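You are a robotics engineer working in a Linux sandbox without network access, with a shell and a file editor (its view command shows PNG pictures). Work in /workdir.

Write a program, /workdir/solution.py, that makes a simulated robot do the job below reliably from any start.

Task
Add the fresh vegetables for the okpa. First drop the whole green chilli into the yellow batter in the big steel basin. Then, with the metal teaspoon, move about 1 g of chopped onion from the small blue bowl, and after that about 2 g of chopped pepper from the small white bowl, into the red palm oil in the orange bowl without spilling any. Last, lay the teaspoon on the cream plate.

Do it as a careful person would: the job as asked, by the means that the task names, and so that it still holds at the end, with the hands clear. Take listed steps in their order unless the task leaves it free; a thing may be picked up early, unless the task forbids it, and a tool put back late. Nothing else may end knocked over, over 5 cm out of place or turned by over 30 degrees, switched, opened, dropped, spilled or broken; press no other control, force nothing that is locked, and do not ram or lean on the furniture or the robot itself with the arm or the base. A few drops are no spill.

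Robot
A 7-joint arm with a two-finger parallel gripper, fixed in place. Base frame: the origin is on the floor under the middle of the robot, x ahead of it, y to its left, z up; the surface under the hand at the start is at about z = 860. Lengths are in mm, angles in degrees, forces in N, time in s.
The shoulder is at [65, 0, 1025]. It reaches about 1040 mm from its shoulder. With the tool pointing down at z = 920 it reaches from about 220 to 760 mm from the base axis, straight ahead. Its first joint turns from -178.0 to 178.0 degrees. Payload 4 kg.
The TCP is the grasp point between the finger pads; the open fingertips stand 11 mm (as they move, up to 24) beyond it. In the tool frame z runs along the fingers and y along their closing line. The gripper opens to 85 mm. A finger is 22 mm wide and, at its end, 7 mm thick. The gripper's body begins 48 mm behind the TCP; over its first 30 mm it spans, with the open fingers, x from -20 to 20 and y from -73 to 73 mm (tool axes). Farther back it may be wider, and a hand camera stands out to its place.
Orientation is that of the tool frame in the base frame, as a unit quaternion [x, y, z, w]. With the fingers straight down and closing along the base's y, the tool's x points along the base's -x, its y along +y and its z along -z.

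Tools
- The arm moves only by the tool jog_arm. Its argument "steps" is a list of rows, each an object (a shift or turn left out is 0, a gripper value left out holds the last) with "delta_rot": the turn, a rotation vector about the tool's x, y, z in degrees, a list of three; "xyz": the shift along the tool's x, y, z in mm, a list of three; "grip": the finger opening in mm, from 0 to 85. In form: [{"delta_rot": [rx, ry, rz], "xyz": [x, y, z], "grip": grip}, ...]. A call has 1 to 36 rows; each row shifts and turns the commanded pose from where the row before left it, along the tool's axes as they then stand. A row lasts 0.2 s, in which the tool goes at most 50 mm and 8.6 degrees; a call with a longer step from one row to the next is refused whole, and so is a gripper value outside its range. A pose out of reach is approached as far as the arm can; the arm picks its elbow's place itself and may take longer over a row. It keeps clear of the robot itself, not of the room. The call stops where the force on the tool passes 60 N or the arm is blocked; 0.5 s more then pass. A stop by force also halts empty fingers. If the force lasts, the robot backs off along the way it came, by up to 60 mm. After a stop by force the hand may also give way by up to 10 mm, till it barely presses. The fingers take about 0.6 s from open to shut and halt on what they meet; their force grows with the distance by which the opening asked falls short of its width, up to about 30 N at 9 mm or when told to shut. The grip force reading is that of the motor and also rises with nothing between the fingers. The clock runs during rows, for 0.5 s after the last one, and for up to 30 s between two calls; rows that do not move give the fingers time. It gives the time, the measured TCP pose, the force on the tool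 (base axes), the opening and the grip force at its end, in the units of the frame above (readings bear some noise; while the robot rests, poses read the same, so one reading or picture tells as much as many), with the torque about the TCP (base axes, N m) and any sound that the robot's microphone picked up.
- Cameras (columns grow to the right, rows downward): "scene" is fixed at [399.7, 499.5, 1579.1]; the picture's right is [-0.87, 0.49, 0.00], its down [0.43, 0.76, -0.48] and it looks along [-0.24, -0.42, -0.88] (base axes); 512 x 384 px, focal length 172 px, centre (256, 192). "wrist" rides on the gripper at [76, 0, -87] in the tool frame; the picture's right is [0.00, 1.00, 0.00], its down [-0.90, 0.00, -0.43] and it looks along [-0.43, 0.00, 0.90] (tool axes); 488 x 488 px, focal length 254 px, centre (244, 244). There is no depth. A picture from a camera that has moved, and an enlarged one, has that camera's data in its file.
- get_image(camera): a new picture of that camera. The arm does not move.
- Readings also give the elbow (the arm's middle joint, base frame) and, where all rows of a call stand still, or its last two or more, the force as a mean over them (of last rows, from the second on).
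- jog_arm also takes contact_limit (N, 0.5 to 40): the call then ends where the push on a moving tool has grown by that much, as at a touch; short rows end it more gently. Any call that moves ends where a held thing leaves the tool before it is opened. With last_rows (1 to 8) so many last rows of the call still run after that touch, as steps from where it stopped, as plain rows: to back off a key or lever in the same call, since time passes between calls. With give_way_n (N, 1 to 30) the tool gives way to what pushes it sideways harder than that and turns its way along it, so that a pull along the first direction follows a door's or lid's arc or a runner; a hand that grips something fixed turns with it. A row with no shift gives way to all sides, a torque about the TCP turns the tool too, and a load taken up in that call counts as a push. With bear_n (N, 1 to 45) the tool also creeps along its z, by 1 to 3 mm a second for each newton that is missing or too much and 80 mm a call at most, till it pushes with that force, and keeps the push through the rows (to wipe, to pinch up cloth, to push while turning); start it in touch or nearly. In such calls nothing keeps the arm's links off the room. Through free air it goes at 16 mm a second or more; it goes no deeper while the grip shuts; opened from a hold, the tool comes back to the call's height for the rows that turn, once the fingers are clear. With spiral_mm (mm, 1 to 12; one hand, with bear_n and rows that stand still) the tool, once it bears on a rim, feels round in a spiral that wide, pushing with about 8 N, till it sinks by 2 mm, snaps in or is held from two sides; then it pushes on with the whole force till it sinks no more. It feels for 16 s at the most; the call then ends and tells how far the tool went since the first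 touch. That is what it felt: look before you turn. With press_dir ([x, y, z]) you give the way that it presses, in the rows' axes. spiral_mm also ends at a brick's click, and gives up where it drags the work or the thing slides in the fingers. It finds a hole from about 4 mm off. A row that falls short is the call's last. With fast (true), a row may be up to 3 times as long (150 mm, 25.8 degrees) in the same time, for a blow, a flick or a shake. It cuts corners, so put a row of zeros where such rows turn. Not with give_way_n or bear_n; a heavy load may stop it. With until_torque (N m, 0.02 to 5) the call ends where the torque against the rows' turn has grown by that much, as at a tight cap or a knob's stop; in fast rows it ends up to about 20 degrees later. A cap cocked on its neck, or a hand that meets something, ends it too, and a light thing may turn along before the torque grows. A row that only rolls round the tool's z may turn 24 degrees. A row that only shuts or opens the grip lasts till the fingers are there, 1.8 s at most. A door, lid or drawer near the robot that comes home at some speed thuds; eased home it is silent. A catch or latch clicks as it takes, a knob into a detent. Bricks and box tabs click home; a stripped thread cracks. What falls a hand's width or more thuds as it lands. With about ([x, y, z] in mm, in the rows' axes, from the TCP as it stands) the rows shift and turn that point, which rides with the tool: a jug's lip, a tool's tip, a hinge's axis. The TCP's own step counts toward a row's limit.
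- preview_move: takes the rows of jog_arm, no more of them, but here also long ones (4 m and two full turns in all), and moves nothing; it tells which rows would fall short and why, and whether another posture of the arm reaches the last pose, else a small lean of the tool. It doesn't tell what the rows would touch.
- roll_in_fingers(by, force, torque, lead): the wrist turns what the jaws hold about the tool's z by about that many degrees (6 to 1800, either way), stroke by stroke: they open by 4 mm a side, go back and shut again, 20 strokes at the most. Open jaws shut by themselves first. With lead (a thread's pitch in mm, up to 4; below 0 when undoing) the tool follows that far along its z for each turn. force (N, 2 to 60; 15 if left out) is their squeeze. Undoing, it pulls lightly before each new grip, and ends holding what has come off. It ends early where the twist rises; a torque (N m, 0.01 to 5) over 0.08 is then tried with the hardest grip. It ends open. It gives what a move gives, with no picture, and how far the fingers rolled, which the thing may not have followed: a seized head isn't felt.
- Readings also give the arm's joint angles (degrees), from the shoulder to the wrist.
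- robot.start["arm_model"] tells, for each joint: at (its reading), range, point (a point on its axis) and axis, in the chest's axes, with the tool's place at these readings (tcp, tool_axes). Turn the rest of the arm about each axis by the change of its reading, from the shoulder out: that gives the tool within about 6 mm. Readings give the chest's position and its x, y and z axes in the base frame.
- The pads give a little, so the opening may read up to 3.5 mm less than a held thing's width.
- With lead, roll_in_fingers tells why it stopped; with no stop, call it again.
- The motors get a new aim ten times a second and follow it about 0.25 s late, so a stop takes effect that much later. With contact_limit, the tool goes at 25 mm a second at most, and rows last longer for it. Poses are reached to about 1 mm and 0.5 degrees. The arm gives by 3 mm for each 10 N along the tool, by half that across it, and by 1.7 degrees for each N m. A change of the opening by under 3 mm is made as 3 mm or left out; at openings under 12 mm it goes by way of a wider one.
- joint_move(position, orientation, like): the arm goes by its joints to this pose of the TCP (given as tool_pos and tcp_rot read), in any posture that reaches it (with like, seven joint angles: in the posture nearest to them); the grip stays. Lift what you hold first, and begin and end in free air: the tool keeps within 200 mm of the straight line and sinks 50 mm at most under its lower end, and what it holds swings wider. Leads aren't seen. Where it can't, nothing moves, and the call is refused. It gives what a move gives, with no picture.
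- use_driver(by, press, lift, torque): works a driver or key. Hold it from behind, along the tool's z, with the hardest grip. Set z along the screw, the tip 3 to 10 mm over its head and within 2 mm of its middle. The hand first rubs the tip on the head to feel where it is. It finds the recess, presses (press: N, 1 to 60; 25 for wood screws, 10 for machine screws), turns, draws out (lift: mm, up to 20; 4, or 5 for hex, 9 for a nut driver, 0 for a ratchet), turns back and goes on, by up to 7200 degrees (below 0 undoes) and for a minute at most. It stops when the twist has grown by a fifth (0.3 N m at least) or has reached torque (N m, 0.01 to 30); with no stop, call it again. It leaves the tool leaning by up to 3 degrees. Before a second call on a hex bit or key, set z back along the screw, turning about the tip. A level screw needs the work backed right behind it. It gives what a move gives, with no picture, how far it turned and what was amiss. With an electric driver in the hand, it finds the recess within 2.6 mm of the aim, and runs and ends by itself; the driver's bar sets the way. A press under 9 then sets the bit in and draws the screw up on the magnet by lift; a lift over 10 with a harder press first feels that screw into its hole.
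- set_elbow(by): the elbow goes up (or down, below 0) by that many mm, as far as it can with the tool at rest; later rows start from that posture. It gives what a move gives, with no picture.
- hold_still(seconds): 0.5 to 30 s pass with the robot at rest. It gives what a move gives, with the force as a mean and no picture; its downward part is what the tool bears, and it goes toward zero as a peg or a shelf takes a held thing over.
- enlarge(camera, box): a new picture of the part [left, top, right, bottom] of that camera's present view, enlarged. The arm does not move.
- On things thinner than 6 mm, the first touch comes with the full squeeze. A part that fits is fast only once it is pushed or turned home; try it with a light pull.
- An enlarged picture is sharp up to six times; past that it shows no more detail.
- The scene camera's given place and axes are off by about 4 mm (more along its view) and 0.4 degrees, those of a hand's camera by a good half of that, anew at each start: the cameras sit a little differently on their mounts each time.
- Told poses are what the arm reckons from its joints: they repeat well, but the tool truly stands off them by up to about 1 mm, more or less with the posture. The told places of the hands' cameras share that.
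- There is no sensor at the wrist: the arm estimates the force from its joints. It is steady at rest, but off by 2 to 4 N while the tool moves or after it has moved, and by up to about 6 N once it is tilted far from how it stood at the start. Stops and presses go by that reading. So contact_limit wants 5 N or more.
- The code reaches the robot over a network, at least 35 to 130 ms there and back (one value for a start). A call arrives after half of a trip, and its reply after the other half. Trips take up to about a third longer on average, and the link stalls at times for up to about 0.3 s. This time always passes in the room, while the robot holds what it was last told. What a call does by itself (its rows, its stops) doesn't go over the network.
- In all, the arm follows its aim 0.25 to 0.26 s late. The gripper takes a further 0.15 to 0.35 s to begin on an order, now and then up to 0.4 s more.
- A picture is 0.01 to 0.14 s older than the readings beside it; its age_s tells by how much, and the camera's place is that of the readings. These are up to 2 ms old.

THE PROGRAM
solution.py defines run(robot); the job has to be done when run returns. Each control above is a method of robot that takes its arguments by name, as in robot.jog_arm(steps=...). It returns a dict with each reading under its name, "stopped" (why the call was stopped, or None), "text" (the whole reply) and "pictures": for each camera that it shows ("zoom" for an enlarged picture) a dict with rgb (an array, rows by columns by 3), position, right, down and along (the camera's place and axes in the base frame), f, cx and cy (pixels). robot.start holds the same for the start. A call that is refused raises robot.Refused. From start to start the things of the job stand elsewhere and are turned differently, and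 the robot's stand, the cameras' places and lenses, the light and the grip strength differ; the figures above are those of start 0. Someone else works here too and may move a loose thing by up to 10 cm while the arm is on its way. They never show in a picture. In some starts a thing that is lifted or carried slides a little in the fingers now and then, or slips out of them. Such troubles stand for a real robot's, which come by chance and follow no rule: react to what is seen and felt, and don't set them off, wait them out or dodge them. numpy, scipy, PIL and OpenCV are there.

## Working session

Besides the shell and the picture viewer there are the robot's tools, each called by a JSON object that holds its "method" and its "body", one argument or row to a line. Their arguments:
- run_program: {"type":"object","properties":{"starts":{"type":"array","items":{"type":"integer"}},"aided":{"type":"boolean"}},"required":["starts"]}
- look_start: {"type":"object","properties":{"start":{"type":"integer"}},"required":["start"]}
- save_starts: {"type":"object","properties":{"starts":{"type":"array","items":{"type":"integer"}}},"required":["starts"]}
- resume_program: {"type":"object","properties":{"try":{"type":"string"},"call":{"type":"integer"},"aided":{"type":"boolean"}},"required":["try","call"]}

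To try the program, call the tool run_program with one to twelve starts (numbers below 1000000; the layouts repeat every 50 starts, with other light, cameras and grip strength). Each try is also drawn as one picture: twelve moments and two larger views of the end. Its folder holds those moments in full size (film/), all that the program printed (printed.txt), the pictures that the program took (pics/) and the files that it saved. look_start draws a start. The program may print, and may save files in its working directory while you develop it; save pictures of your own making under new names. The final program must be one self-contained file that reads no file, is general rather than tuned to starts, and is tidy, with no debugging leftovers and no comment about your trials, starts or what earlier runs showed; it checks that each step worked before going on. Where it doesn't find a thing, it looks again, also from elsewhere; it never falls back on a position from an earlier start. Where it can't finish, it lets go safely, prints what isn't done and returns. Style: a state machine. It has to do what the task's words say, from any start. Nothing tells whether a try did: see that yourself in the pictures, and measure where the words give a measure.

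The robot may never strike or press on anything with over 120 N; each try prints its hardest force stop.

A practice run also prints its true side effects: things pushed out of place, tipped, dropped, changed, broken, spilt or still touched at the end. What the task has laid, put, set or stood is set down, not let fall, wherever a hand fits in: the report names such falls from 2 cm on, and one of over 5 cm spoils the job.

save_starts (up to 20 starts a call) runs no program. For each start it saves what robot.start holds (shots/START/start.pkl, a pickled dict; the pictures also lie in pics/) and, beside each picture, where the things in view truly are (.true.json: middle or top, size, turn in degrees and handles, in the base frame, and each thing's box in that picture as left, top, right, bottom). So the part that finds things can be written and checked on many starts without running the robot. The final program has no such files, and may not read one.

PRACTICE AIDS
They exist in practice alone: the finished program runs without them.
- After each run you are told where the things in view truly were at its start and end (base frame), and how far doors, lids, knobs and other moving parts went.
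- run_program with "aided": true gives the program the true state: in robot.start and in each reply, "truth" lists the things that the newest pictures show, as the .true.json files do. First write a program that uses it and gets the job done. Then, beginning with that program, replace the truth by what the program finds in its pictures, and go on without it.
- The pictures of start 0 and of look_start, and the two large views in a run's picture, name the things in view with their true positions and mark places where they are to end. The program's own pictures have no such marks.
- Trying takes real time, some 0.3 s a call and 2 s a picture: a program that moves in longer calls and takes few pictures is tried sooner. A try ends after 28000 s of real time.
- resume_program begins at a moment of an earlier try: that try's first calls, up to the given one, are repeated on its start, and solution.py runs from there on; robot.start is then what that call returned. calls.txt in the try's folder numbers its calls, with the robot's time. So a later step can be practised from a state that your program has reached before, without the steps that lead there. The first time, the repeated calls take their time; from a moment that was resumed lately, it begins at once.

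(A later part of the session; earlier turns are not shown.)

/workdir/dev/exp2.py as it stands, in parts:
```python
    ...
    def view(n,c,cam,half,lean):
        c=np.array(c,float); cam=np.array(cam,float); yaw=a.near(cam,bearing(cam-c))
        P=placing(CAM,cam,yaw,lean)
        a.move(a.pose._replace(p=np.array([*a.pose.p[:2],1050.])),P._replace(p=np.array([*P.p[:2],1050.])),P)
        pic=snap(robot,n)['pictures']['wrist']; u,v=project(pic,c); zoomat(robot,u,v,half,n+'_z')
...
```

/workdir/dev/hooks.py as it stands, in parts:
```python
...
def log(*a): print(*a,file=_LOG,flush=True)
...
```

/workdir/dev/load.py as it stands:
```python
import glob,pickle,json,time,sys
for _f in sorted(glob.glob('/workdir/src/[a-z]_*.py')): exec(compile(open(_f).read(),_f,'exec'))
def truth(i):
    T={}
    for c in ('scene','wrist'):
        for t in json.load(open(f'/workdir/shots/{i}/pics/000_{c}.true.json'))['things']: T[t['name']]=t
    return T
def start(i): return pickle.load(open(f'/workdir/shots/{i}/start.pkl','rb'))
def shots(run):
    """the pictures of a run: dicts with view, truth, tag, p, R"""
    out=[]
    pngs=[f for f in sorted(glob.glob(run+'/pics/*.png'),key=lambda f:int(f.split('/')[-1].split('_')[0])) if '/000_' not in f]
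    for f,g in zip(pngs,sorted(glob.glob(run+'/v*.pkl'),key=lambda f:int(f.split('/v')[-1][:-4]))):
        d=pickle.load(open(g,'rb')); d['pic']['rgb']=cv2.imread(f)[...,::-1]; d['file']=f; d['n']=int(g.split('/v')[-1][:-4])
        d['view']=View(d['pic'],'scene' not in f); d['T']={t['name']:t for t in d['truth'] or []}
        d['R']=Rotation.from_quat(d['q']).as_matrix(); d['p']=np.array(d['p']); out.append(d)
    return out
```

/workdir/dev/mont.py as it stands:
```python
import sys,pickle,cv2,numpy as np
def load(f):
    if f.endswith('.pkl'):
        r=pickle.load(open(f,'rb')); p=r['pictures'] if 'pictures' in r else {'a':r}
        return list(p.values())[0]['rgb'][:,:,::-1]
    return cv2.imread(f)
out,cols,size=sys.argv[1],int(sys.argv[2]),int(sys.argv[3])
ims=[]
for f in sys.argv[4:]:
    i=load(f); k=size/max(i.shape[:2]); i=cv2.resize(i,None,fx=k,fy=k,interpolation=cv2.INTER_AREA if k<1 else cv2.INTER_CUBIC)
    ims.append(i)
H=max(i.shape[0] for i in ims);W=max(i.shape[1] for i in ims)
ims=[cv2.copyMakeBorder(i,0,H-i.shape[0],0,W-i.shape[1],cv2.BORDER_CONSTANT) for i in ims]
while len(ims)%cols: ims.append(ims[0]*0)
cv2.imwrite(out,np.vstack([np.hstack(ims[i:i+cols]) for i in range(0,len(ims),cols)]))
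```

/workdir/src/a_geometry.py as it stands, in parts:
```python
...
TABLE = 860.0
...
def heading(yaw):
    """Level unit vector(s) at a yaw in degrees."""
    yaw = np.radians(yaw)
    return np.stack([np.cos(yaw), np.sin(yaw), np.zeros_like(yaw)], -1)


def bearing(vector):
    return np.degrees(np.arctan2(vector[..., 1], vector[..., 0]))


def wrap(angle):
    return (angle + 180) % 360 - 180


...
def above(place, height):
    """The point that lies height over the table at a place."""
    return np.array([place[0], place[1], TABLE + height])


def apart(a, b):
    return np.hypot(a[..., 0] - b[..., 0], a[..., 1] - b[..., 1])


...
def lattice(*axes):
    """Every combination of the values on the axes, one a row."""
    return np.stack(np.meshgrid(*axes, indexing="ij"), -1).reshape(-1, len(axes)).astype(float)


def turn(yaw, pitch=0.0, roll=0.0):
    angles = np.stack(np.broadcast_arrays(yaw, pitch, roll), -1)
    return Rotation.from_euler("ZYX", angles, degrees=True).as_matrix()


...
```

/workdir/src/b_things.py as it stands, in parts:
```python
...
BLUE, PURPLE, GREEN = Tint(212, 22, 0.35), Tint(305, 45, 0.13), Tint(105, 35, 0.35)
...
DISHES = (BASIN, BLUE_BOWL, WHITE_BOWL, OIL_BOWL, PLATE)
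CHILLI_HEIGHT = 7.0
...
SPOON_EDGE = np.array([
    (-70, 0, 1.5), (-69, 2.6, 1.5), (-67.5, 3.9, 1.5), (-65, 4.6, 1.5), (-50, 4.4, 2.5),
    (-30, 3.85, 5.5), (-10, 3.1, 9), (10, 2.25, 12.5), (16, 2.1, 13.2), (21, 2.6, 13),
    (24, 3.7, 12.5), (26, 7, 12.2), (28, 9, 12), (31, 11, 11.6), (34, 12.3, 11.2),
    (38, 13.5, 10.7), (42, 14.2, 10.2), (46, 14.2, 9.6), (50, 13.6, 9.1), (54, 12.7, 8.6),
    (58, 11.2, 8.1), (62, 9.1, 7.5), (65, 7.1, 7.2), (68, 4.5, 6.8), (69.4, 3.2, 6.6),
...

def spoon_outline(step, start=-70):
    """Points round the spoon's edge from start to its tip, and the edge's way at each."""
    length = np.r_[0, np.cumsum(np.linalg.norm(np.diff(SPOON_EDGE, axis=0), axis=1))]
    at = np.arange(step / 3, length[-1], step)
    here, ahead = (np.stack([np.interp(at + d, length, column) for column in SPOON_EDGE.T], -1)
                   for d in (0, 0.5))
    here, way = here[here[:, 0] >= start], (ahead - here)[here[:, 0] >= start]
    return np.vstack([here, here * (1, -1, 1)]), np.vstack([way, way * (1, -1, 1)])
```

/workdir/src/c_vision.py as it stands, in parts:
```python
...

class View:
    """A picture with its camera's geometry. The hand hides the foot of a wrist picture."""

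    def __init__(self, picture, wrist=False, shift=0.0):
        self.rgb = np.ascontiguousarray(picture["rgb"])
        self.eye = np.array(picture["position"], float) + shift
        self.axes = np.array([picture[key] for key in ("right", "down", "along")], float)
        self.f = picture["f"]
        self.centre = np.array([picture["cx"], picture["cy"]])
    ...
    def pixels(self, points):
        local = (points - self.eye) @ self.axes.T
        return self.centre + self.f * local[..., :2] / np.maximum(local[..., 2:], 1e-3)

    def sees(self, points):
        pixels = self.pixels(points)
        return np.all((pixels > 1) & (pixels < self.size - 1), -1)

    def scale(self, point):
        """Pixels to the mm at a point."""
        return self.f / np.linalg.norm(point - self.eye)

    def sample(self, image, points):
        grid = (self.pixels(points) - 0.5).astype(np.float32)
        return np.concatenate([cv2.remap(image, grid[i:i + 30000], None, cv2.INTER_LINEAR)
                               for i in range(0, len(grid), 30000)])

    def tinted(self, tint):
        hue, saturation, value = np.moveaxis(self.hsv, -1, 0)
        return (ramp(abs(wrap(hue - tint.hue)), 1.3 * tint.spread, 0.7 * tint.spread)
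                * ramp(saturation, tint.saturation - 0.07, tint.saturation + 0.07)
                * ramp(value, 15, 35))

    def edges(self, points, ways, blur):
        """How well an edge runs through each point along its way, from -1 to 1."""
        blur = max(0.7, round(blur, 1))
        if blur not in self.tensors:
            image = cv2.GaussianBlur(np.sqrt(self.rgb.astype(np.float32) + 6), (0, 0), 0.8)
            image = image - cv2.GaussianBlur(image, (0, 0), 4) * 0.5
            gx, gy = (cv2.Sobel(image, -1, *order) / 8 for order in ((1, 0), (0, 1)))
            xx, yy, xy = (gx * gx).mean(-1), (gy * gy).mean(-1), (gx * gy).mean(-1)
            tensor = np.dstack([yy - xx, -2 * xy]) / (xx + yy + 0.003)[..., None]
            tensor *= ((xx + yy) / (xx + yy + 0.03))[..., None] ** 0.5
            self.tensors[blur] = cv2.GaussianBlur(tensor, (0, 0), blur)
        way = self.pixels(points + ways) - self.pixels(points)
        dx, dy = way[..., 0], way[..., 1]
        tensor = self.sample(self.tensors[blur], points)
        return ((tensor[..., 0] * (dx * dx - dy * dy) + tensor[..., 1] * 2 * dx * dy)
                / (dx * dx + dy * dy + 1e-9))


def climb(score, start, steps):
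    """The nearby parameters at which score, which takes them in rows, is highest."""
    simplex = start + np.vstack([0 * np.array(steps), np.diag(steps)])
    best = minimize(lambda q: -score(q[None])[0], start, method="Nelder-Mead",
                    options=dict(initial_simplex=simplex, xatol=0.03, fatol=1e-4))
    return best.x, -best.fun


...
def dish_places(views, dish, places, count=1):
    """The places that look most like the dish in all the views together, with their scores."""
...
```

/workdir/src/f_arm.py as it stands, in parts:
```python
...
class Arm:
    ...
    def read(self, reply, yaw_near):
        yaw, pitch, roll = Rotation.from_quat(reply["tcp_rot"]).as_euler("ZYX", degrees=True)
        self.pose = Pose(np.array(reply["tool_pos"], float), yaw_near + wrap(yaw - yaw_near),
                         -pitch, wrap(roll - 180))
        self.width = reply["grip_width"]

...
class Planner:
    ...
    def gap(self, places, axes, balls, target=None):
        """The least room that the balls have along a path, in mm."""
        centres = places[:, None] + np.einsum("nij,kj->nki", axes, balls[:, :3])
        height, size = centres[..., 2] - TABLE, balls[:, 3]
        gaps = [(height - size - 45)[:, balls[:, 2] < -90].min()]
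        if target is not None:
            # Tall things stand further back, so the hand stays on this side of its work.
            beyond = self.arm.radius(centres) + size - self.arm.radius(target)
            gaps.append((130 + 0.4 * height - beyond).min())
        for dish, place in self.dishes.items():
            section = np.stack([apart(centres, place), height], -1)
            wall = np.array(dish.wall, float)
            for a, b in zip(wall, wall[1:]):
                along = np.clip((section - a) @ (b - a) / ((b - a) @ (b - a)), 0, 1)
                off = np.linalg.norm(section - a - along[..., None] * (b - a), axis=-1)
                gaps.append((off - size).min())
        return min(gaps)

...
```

```bash
cd /workdir; python - <<'E'
import pickle,numpy as np
for i in range(35):
    st=pickle.load(open(f'shots/{i}/start.pkl','rb')); p=st['pictures']['scene']['position']; print(i,np.round(p).astype(int),end='; ')
E
ls runs/021_start24/film; cat runs/021_start24/calls.txt;  python dev/mont.py dev/m.png 3 560 $(ls runs/021_start24/film/* | tail -3)
```

```text
0 [ 400  500 1579]; 1 [  51 -500 1419]; 2 [ 220  500 1579]; 3 [ 220 -499 1420]; 4 [ 400  500 1579]; 5 [ 400  650 1579]; 6 [ 220  500 1579]; 7 [ 400  500 1579]; 8 [  51  500 1579]; 9 [  51  650 1579]; 10 [ 400  500 1579]; 11 [ 400  499 1578]; 12 [  51  500 1579]; 13 [  51  499 1579]; 14 [ 220  649 1579]; 15 [  51  650 1419]; 16 [ 400  500 1579]; 17 [ 400 -500 1579]; 18 [ 400 -499 1419]; 19 [ 220 -649 1420]; 20 [ 400  500 1579]; 21 [  50  500 1579]; 22 [ 220  500 1579]; 23 [ 400  500 1579]; 24 [  51  500 1579]; 25 [ 400  500 1579]; 26 [ 400  499 1419]; 27 [ 400  650 1579]; 28 [  51  500 1579]; 29 [ 220  500 1579]; 30 [  50 -500 1579]; 31 [ 400  499 1579]; 32 [ 220  650 1419]; 33 [ 400  499 1579]; 34 [ 400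  650 1579]; 00_0s.png
01_0s.png
02_5s.png
03_5s.png
04_5s.png
05_5s.png
06_11s.png
07_11s.png
08_11s.png
09_11s.png
10_16s.png
11_16s.png
1 5.0 s joint_move
2 6.5 s jog_arm
3 6.6 s get_image
4 8.9 s jog_arm
5 9.0 s get_image
6 11.4 s jog_arm
7 11.4 s get_image
8 15.6 s jog_arm
```

View /workdir/runs/021_start24/film.png

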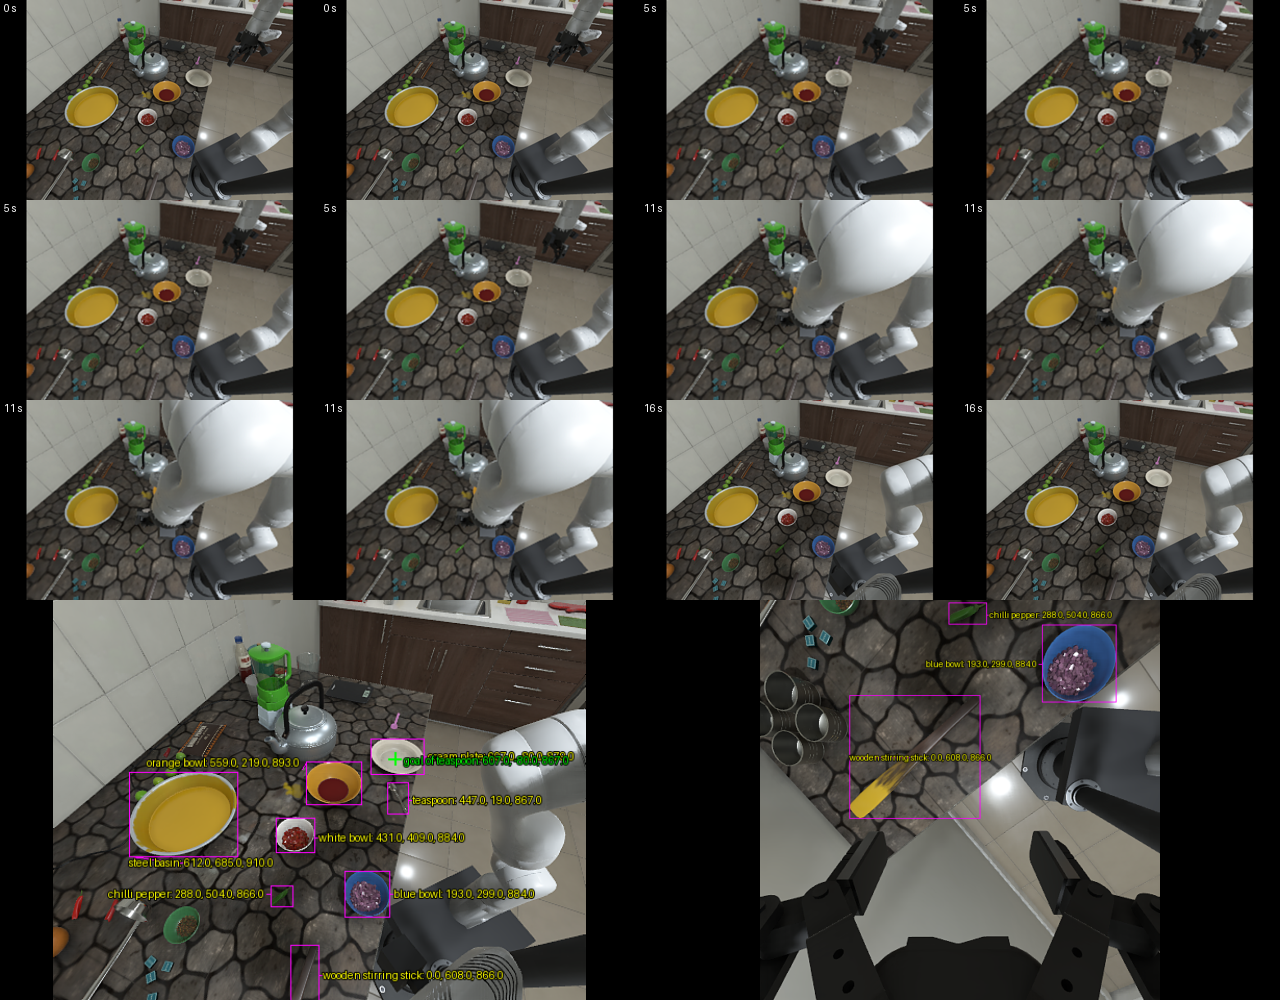

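```bash
cd /workdir; cat > solution.py <<'E'
import numpy as np,time
from scipy.spatial.transform import Rotation
def run(robot):
    r=robot.hold_still(seconds=.5); p=np.array(r['tool_pos']); R=Rotation.from_quat(r['tcp_rot']).as_matrix()
    S=np.array([60,0,0.])
    for ang,dz in ((16,0),(16,-40),(-16,0)):
        Q=Rotation.from_euler('z',ang,degrees=True).as_matrix(); p1=S+Q@(p-S)+[0,0,dz]
        row={'xyz':(R.T@(p1-p)).tolist(),'delta_rot':Rotation.from_matrix(R.T@Q@R).as_rotvec(True).tolist()}
        t=time.time(); a=robot.preview_move(steps=[row,row]); print({k:v for k,v in a.items() if k!='pictures'},time.time()-t)
    a=robot.preview_move(steps=[{'xyz':[0,0,100]},{'xyz':[0,600,0]},{'xyz':[0,-600,0]}]); print({k:v for k,v in a.items() if k!='pictures'})
E
```

```text
(no output)
```

{"method": "resume_program", "body": {
  "try": "runs/021_start24",
  "call": 7,
  "aided": true
}}

```text
start 24: the program ran to its end; ended at 13 s after 5 calls; force stops 0; side effects: none; picture: runs/022_start24/film.png
truly, at the start (base frame, mm): chilli pepper middle [288.0, 504.0, 866.0], turned -72.0 degrees; steel basin middle [612.0, 685.0, 910.0], turned 139.0 degrees; teaspoon middle [447.0, 19.0, 867.0], turned -7.0 degrees; blue bowl middle [193.0, 299.0, 884.0], turned -113.0 degrees; orange bowl middle [559.0, 219.0, 893.0], turned -45.0 degrees; white bowl middle [431.0, 409.0, 884.0], turned 80.0 degrees; cream plate middle [607.0, -80.0, 879.0], turned -43.0 degrees
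truly, at the end (base frame, mm): chilli pepper middle [288.0, 504.0, 866.0], turned -72.0 degrees; steel basin middle [612.0, 685.0, 910.0], turned 139.0 degrees; blue bowl middle [193.0, 299.0, 884.0], turned -113.0 degrees; orange bowl middle [559.0, 219.0, 893.0], turned -45.0 degrees; white bowl middle [431.0, 409.0, 884.0], turned 80.0 degrees
very row is in reach', 'every row is in reach': '', 'truth': [{'name': 'chilli pepper', 'centre': [288.0, 504.0, 866.0], 'size': [75.0, 15.0, 16.0], 'yaw': -72.0, 'tilt': 28, 'foot_top_z': [851.0, 882.0]}, {'name': 'steel basin', 'centre': [612.0, 685.0, 910.0], 'size': [302.0, 302.0, 100.0], 'yaw': 139.0, 'tilt': 0, 'foot_top_z': [860.0, 960.0]}, {'name': 'teaspoon', 'centre': [447.0, 19.0, 867.0], 'size': [140.0, 29.0, 14.0], 'yaw': -7.0, 'tilt': 0, 'foot_top_z': [860.0, 874.0], 'handles': [[428.0, 21.0, 867.0]]}, {'name': 'blue bowl', 'centre': [193.0, 299.0, 884.0], 'size': [116.0, 116.0, 49.0], 'yaw': -113.0, 'tilt': 0, 'foot_top_z': [860.0, 909.0]}, {'name': 'orange bowl', 'centre': [559.0, 219.0, 893.0], 'size': [188.0, 188.0, 67.0], 'yaw': -45.0, 'tilt': 0, 'foot_top_z': [860.0, 927.0]}, {'name': 'white bowl', 'centre': [431.0, 409.0, 884.0], 'size': [116.0, 116.0, 49.0], 'yaw': 80.0, 'tilt': 0, 'foot_top_z': [860.0, 909.0]}, {'name': 'cream plate', 'centre': [607.0, -80.0, 879.0], 'size': [202.0, 202.0, 38.0], 'yaw': -43.0, 'tilt': 0, 'foot_top_z': [860.0, 898.0]}]} 0.12229418754577637
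{'stopped': None, 'text': "would fall short: row 2, 3 (row 2: the arm would meet the robot's body; short by 220.0 mm and 0.0 degrees; another posture of the arm reaches the last pose)", 'would fall short': "row 2, 3 (row 2: the arm would meet the robot's body; short by 220.0 mm and 0.0 degrees; another posture of the arm reaches the last pose)", 'truth': [{'name': 'chilli pepper', 'centre': [288.0, 504.0, 866.0], 'size': [75.0, 15.0, 16.0], 'yaw': -72.0, 'tilt': 28, 'foot_top_z': [851.0, 882.0]}, {'name': 'steel basin', 'centre': [612.0, 685.0, 910.0], 'size': [302.0, 302.0, 100.0], 'yaw': 139.0, 'tilt': 0, 'foot_top_z': [860.0, 960.0]}, {'name': 'teaspoon', 'centre': [447.0, 19.0, 867.0], 'size': [140.0, 29.0, 14.0], 'yaw': -7.0, 'tilt': 0, 'foot_top_z': [860.0, 874.0], 'handles': [[428.0, 21.0, 867.0]]}, {'name': 'blue bowl', 'centre': [193.0, 299.0, 884.0], 'size': [116.0, 116.0, 49.0], 'yaw': -113.0, 'tilt': 0, 'foot_top_z': [860.0, 909.0]}, {'name': 'orange bowl', 'centre': [559.0, 219.0, 893.0], 'size': [188.0, 188.0, 67.0], 'yaw': -45.0, 'tilt': 0, 'foot_top_z': [860.0, 927.0]}, {'name': 'white bowl', 'centre': [431.0, 409.0, 884.0], 'size': [116.0, 116.0, 49.0], 'yaw': 80.0, 'tilt': 0, 'foot_top_z': [860.0, 909.0]}, {'name': 'cream plate', 'centre': [607.0, -80.0, 879.0], 'size': [202.0, 202.0, 38.0], 'yaw': -43.0, 'tilt': 0, 'foot_top_z': [860.0, 898.0]}]}
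```

```bash
cd /workdir; cut -c1-260 runs/022_start24/printed.txt
```

```text
{'stopped': None, 'text': "would fall short: row 2 (row 2: the arm would meet the robot's body; short by 51.0 mm and 6.0 degrees; another posture of the arm reaches the last pose)", 'would fall short': "row 2 (row 2: the arm would meet the robot's body; short 
{'stopped': None, 'text': 'every row is in reach', 'every row is in reach': '', 'truth': [{'name': 'chilli pepper', 'centre': [288.0, 504.0, 866.0], 'size': [75.0, 15.0, 16.0], 'yaw': -72.0, 'tilt': 28, 'foot_top_z': [851.0, 882.0]}, {'name': 'steel basin', 'c
{'stopped': None, 'text': 'every row is in reach', 'every row is in reach': '', 'truth': [{'name': 'chilli pepper', 'centre': [288.0, 504.0, 866.0], 'size': [75.0, 15.0, 16.0], 'yaw': -72.0, 'tilt': 28, 'foot_top_z': [851.0, 882.0]}, {'name': 'steel basin', 'c
{'stopped': None, 'text': "would fall short: row 2, 3 (row 2: the arm would meet the robot's body; short by 220.0 mm and 0.0 degrees; another posture of the arm reaches the last pose)", 'would fall short': "row 2, 3 (row 2: the arm would meet the robot's body;
```

```bash
cd /workdir; cat >> src/c_vision.py <<'E'


def find_chillies(view):
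    """Each green patch of the chilli's shape, as (misfit, place, yaw)."""
    mask = (view.tinted(GREEN) > 0.3).astype(np.uint8)
    mask = cv2.morphologyEx(mask, cv2.MORPH_CLOSE, np.ones((3, 3)))
    count, labels, stats, _ = cv2.connectedComponentsWithStats(mask)
    found = []
    for label in range(1, count):
        if stats[label, cv2.CC_STAT_AREA] < 12:
            continue
        rays = view.rays(np.argwhere(labels == label)[:, ::-1] + 0.5)
        if rays[:, 2].max() > -0.3:
            continue
        points = view.eye + rays * (TABLE + CHILLI_HEIGHT - view.eye[2]) / rays[:, 2:]
        spread, axes = np.linalg.eigh(np.cov(points[:, :2].T))
        width, length = 3.5 * np.sqrt(np.maximum(spread, 1e-3))
        misfit = np.hypot(np.log(length / 55) / 0.35, np.log(width / 13) / 0.6)
        if misfit < 1 and length > 2.4 * width:
            found.append((misfit, above(points.mean(0), 0), bearing(axes[:, 1])))
    return found


def spoon_score(view, outline, origins, axes, blur):
    """How well the spoon's outline shows, for each of its poses."""
    points, ways = (np.einsum("nij,kj->nki", axes, part) for part in outline)
    return view.edges(origins[:, None] + points, ways, blur * view.scale(origins[0])).mean(1)


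def spoon_guesses(view, places, count):
    """Places and yaws, in the area of the given places, where the spoon may lie."""
    places = places[view.sees(places)]
    if not len(places):
        return []
    cell = 2.0
    low, high = places.min(0) - 80, places.max(0) + 80
    xs, ys = np.arange(low[0], high[0], cell), np.arange(low[1], high[1], cell)
    ground = lattice(xs, ys, [TABLE + 8]).reshape(len(xs), len(ys), 3)
    plan = np.log(view.sample(view.rgb.astype(np.float32), ground).min(-1) + 20)
    tensor = cv2.GaussianBlur(edge_tensor(view.sample(view.rgb, ground)), (0, 0), 0.8)
    shine = np.clip(cv2.GaussianBlur(plan, (0, 0), 1) - cv2.GaussianBlur(plan, (0, 0), 9), -0.3, 0.3)
    points, ways = spoon_outline(3)
    best, yaws = np.full(plan.shape, -1.0), np.zeros(plan.shape)
    for yaw in np.arange(0, 360, 4.0):
        stamp = np.zeros((81, 81, 3), np.float32)
        edge, middle = (np.rint(p @ turn(yaw).T / cell + 40).astype(int)[:, :2].T
                        for p in (points, points * (1, 0.4, 1)))
        angle = np.radians(2 * (90 - yaw - bearing(ways)))
        np.add.at(stamp[..., :2], tuple(edge), np.c_[np.cos(angle), np.sin(angle)])
        np.add.at(stamp[..., 2], tuple(middle), 0.6)
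        score = sum(cv2.filter2D(layer, -1, stamp[..., k] / len(points))
                    for k, layer in enumerate((*cv2.split(tensor), shine)))
        yaws[score > best] = yaw
        best = np.maximum(best, score)
    best[~view.sees(ground)] = -1
    guesses = []
    for _ in range(count):
        at = np.unravel_index(np.argmax(best), best.shape)
        guesses.append((above(ground[at], 0), yaws[at]))
        best[apart(ground, ground[at]) < 12] = -1
    return guesses


def fit_spoon(view, place, yaw, span=4.0, start=-70, heights=(0,)):
    """The lying spoon's place and yaw near a guess, and how well its outline shows."""
    outline = spoon_outline(2, start)

    def score(q, blur):
        lift = np.clip(q[:, 3], min(heights), max(heights))
        return spoon_score(view, outline, place + np.c_[q[:, :2], lift], turn(yaw + q[:, 2]), blur)

    shifts = np.linspace(-span, span, 9)
    tries = lattice(shifts, shifts, np.arange(-5, 5.1, 1.25), heights)
    q = tries[np.argmax(score(tries, span / 6))]
    q, quality = climb(lambda q: score(q, 0.3), q, (0.7, 0.7, 0.7, 2))
    return place + (*q[:2], np.clip(q[3], min(heights), max(heights))), yaw + q[2], quality
E
python - <<'E'
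s=open('src/c_vision.py').read()
a=s.index("            image = cv2.GaussianBlur(np.sqrt"); b=s.index("        way = self.pixels(points + ways)")
s=s[:a]+"            self.tensors[blur] = cv2.GaussianBlur(edge_tensor(self.rgb), (0, 0), blur)\n"+s[b:]
s=s.replace('''class View:''','''def edge_tensor(rgb):
    """Each pixel's edge direction as a vector at twice its angle, of length 1 if it is clear."""
    image = cv2.GaussianBlur(np.sqrt(rgb.astype(np.float32) + 6), (0, 0), 0.8)
    image -= 0.5 * cv2.GaussianBlur(image, (0, 0), 4)
    gx, gy = (cv2.Sobel(image, -1, *order) / 8 for order in ((1, 0), (0, 1)))
    xx, yy, xy = (gx * gx).mean(-1), (gy * gy).mean(-1), (gx * gy).mean(-1)
    weight = np.sqrt((xx + yy) / (xx + yy + 0.03)) / (xx + yy + 0.003)
    return np.dstack([yy - xx, -2 * xy]) * weight[..., None]


class View:''')
s=s.replace('''    def sees(''','''    def rays(self, pixels):
        rays = np.c_[pixels - self.centre, np.full(len(pixels), self.f)] @ self.axes
        return rays / np.linalg.norm(rays, axis=1, keepdims=True)

    def sees(''')
open('src/c_vision.py','w').write(s)
E
cat > dev/p2.py <<'E'
exec(open('/workdir/dev/load.py').read())
g=np.arange(-1050,1051,12.); P=lattice(g,g,[TABLE]); r=apart(P,np.array([60,0])); P=P[(r>150)&(r<1050)]; r=apart(P,np.array([60,0]))
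for run in ['runs/020_start1']+sorted(glob.glob('runs/021_*')):
    S=shots(run); T={}
    for d in S: T.update(d['T'])
    V=[d['view'] for d in S if d['tag']=='survey']; i=int(run.split('start')[1]); sv=View(start(i)['pictures']['scene'])
    o=''
    for d in DISHES:
        (p,s),(p2,s2)=dish_places(V+[sv],d,P,2); c=np.array(T[d.name]['centre']); o+=' | %.2f %.2f e%d'%(s,s2,apart(p,c))
    print(run,o)
    c=np.array(T['chilli pepper']['centre']); print('   chilli',[[('%.2f'%m,int(apart(p,c)),int(wrap(2*(y-T['chilli pepper']['yaw']))/2)) for m,p,y in find_chillies(v)] for v in [sv]+[d['view'] for d in S if d['tag']!='teaspoon']])
    c=np.array(T['teaspoon']['centre']); o=''; t=time.time()
    for v in V:
        R=[fit_spoon(v,p,y) for p,y in spoon_guesses(v,P[r<800],4)]
        o+=' ['+' '.join('%.2f%s'%(q,'*' if apart(p,c)<8 and abs(wrap(y-T['teaspoon']['yaw']))<10 else '') for p,y,q in R)+']'
    print('   spoon',o,'%.1f'%(time.time()-t))
E
python dev/p2.py
```

```text
runs/020_start1  | 0.58 0.32 e44 | 0.61 0.00 e2 | 0.45 0.19 e3 | 0.80 0.16 e6 | 0.82 0.51 e7
   chilli [[], [], [('0.81', 1037, 4)], [('0.52', 7, 0)], [('0.58', 7, -1)], [('0.40', 6, 0)]]
   spoon  [0.11 0.63 0.11 0.62*] [0.64 0.54 0.58 0.01] [0.12 0.61 0.65 0.59] [0.22 0.61 0.06 0.62] 8.9
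runs/021_start13  | 0.68 0.32 e26 | 0.73 0.00 e6 | 0.54 0.18 e2 | 0.67 0.12 e4 | 0.75 0.50 e7
   chilli [[('0.71', 16, 3)], [('0.77', 1066, -53)], [], [('0.82', 10, -1)], [('0.75', 10, 1)], [('0.69', 9, 0)]]
   spoon  [0.77 0.73* 0.05 0.48] [0.08 0.20 0.73* 0.19] [0.58 0.55 0.04 0.59] [0.63 0.65 0.63 0.64] 8.7
runs/021_start17  | 0.85 0.27 e13 | 0.89 0.00 e2 | 0.80 0.12 e6 | 0.88 0.07 e3 | 0.85 0.48 e5
   chilli [[('0.46', 8, -1)], [('0.73', 4, 0)], [('0.76', 5, 1)], [('0.65', 7, 4)], [], [('0.66', 4, 0)]]
   spoon  [0.60 0.61 0.59 0.10] [0.14 0.05 0.55 0.16] [0.00 0.02 0.01 0.08] [0.79 0.12 0.71* 0.09] 8.0
runs/021_start18  | 0.42 0.25 e65 | 0.66 0.00 e8 | 0.50 0.12 e9 | 0.73 0.10 e11 | 0.84 0.42 e4
   chilli [[], [('0.48', 9, 1)], [('0.53', 2, 4)], [], [], [('0.41', 2, 0)]]
   spoon  [0.05 0.07 0.08 0.07] [0.70 0.63 0.70 0.09] [0.07 0.65 0.36 0.56] [0.76 0.76 0.06 0.08] 8.3
runs/021_start19  | 0.43 0.26 e101 | 0.36 0.01 e9 | 0.41 0.12 e1 | 0.65 0.09 e3 | 0.86 0.52 e6
   chilli [[], [], [], [('0.53', 8, 2)], [('0.69', 6, 4)], [('0.49', 7, 0)]]
   spoon  [0.63 0.12 0.11 0.55] [0.79* 0.45 0.56 0.12] [0.77* 0.70 0.55 0.13] [0.07 0.04 0.05 0.01] 8.2
runs/021_start24  | 0.88 0.26 e18 | 0.88 0.00 e8 | 0.68 0.09 e8 | 0.91 0.05 e3 | 0.67 0.46 e2
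   chilli [[('0.58', 9, 2)], [], [('0.48', 3, 1)], [('0.51', 4, 2)]]
   spoon  [0.79 0.13 0.68* 0.79] [0.77* 0.09 0.61 0.61] [0.12 0.12 0.55 0.58] 6.4
runs/021_start27  | 0.80 0.26 e6 | 0.72 0.00 e5 | 0.75 0.16 e5 | 0.80 0.09 e3 | 0.80 0.39 e3
   chilli [[('0.85', 2, 0)], [], [], [], [], [('0.59', 5, 0)]]
   spoon  [0.08 0.07 0.03 0.05] [0.75* 0.06 0.66 0.63] [0.12 0.53 0.02 0.53] [0.12 0.11 0.04 0.04] 7.7
runs/021_start3  | 0.27 0.22 e9 | 0.57 0.00 e4 | 0.58 0.11 e8 | 0.73 0.13 e2 | 0.74 0.53 e13
   chilli [[], [], [('0.42', 5, -3)], [('0.40', 4, -2)], [('0.47', 4, 1)], [('0.43', 4, 0), ('0.71', 336, 14)]]
   spoon  [0.80 0.13 0.07 0.05] [0.77* 0.03 0.02 0.11] [0.03 0.04 0.01 0.52] [0.21 0.62 0.13 0.08] 7.9
runs/021_start30  | 0.63 0.29 e26 | 0.73 0.00 e3 | 0.55 0.14 e4 | 0.84 0.14 e6 | 0.86 0.49 e10
   chilli [[], [('0.37', 6, 0)], [('0.49', 6, -1)], [], [], [('0.30', 7, 0)]]
   spoon  [0.67 0.67 0.64 0.67] [0.69 0.70 0.66 0.21] [0.58 0.53 0.68* 0.58] [0.60 0.17 0.10 0.03] 9.1
runs/021_start8  | 0.80 0.25 e15 | 0.91 0.00 e7 | 0.63 0.10 e7 | 0.79 0.09 e9 | 0.65 0.47 e8
   chilli [[('0.49', 13, 0)], [], [], [('0.51', 8, 0)], [('0.54', 8, -1)], [('0.28', 8, 0)]]
   spoon  [0.77 0.06 0.11 0.06] [0.71* 0.33 0.12 0.49] [0.70* 0.25 0.12 0.52] [0.05 0.05 0.19 0.06] 8.2
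```

```bash
cd /workdir; python - <<'E'
s=open('src/b_things.py').read()
a=s.index("def spoon_outline")
s=s[:a]+'''def spoon_outline(step, start=-70):
    """Points round the spoon's edge, closer together on its bowl, and the edge's way at each."""
    pieces = np.linalg.norm(np.diff(SPOON_EDGE, axis=0), axis=1)
    length = np.r_[0, np.cumsum(pieces / np.where(SPOON_EDGE[1:, 0] < 20, 2.5, 1))]
    at = np.arange(step / 3, length[-1], step)
    here, ahead = (np.stack([np.interp(at + d, length, column) for column in SPOON_EDGE.T], -1)
                   for d in (0, 0.3))
    here, way = here[here[:, 0] >= start], (ahead - here)[here[:, 0] >= start]
    return np.vstack([here, here * (1, -1, 1)]), np.vstack([way, way * (1, -1, 1)])
'''
open('src/b_things.py','w').write(s)
s=open('src/c_vision.py').read()
a=s.index("def spoon_guesses"); b=s.index("def fit_spoon")
s=s[:a]+'''def spoon_guesses(view, places, count):
    """Places and yaws, in the area of the given places, where the spoon may lie."""
    places = places[view.sees(places)]
    if not len(places):
        return []
    cell = 2.0
    xs, ys = (np.arange(low - 80, high + 80, cell)
              for low, high in zip(places.min(0)[:2], places.max(0)[:2]))
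    ground = lattice(xs, ys, [TABLE + 9]).reshape(len(xs), len(ys), 3)
    plan, seen = view.sample(view.rgb, ground), view.sees(ground)
    light = np.log(plan.min(-1).astype(np.float32) + 20)
    shine = np.clip(light - cv2.GaussianBlur(light, (0, 0), 9), -0.3, 0.3)
    layers = np.dstack([cv2.GaussianBlur(edge_tensor(plan), (0, 0), 0.7), shine])
    layers = cv2.split(layers * cv2.erode(seen.astype(np.float32), np.ones((7, 7)))[..., None])
    points, ways = spoon_outline(2)
    flanks = points + 7 * np.sign(points) * (0, 1, 0)
    best, yaws = np.full(seen.shape, -1.0), np.zeros(seen.shape)
    for yaw in np.arange(0, 360, 5.0):
        edge, flank, middle = (tuple(np.rint(p @ turn(yaw).T / cell + 40).astype(int).T[:2])
                               for p in (points, flanks, points * (1, 0.4, 1)))
        twice = heading(2 * (90 - yaw - bearing(ways)))
        stamp = np.zeros((81, 81, 3), np.float32)
        np.add.at(stamp, edge, twice)
        np.add.at(stamp, flank, -0.5 * twice)
        np.add.at(stamp, middle, (0, 0, 0.5))
        score = sum(cv2.filter2D(layer, -1, part) for layer, part in zip(layers, cv2.split(stamp)))
        yaws[score > best] = yaw
        best = np.maximum(best, score)
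    guesses = []
    for _ in range(count):
        at = np.unravel_index(np.argmax(best), best.shape)
        guesses.append((above(ground[at], 0), yaws[at]))
        best[apart(ground, ground[at]) < 15] = -1
    return guesses


'''+s[b:]
open('src/c_vision.py','w').write(s)
s=open('dev/p2.py').read()
s=s.replace("    print(run,o)\n","    print(run,end='')\n").replace("; print('   chilli'","; 0 and print('   chilli'").replace("for d in DISHES:","for d in ():")
open('dev/p2.py','w').write(s)
E
python dev/p2.py
```

```text
runs/020_start1   spoon  [0.59* 0.57 0.49 0.53] [0.49 0.54 0.51 0.47] [0.48 0.52 0.45 0.52] [0.52 0.51 0.53 0.60] 7.6
runs/021_start13   spoon  [0.73 0.39 0.47 0.46] [0.71* 0.49 0.48 0.53] [0.66* 0.52 0.52 0.35] [0.55 0.57 0.46 0.53] 7.5
runs/021_start17   spoon  [0.48 0.52 0.51 0.61] [0.38 0.37 0.56 0.47] [0.62* 0.57 0.51 0.43] [0.75 0.67* 0.46 0.36] 6.7
runs/021_start18   spoon  [0.50 0.50 0.51 0.52] [0.51 0.44 0.48 0.50] [0.61 0.50 0.54 0.38] [0.72 0.71 0.43 0.62] 6.7
runs/021_start19   spoon  [0.53 0.55 0.42 0.57] [0.73* 0.51 0.47 0.52] [0.78* 0.42 0.51 0.41] [0.51 0.46 0.52 0.52] 6.5
runs/021_start24   spoon  [0.76 0.63* 0.49 0.43] [0.74* 0.50 0.48 0.50] [0.47 0.35 0.36 0.46] 5.2
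runs/021_start27   spoon  [0.56 0.51 0.50 0.47] [0.72* 0.49 0.40 0.46] [0.51 0.58 0.40 0.54] [0.43 0.45 0.47 0.38] 7.1
runs/021_start3   spoon  [0.76 0.66* 0.44 0.36] [0.75* 0.52 0.56 0.50] [0.48 0.44 0.39 0.43] [0.52 0.53 0.50 0.48] 7.3
runs/021_start30   spoon  [0.60 0.54 0.57 0.58] [0.61* 0.50 0.60 0.35] [0.65* 0.48 0.48 0.54] [0.55 0.59 0.51 0.47] 8.2
runs/021_start8   spoon  [0.72 0.40 0.45 0.54] [0.61* 0.43 0.48 0.43] [0.65* 0.51 0.44 0.49] [0.49 0.52 0.49 0.48] 7.0
```

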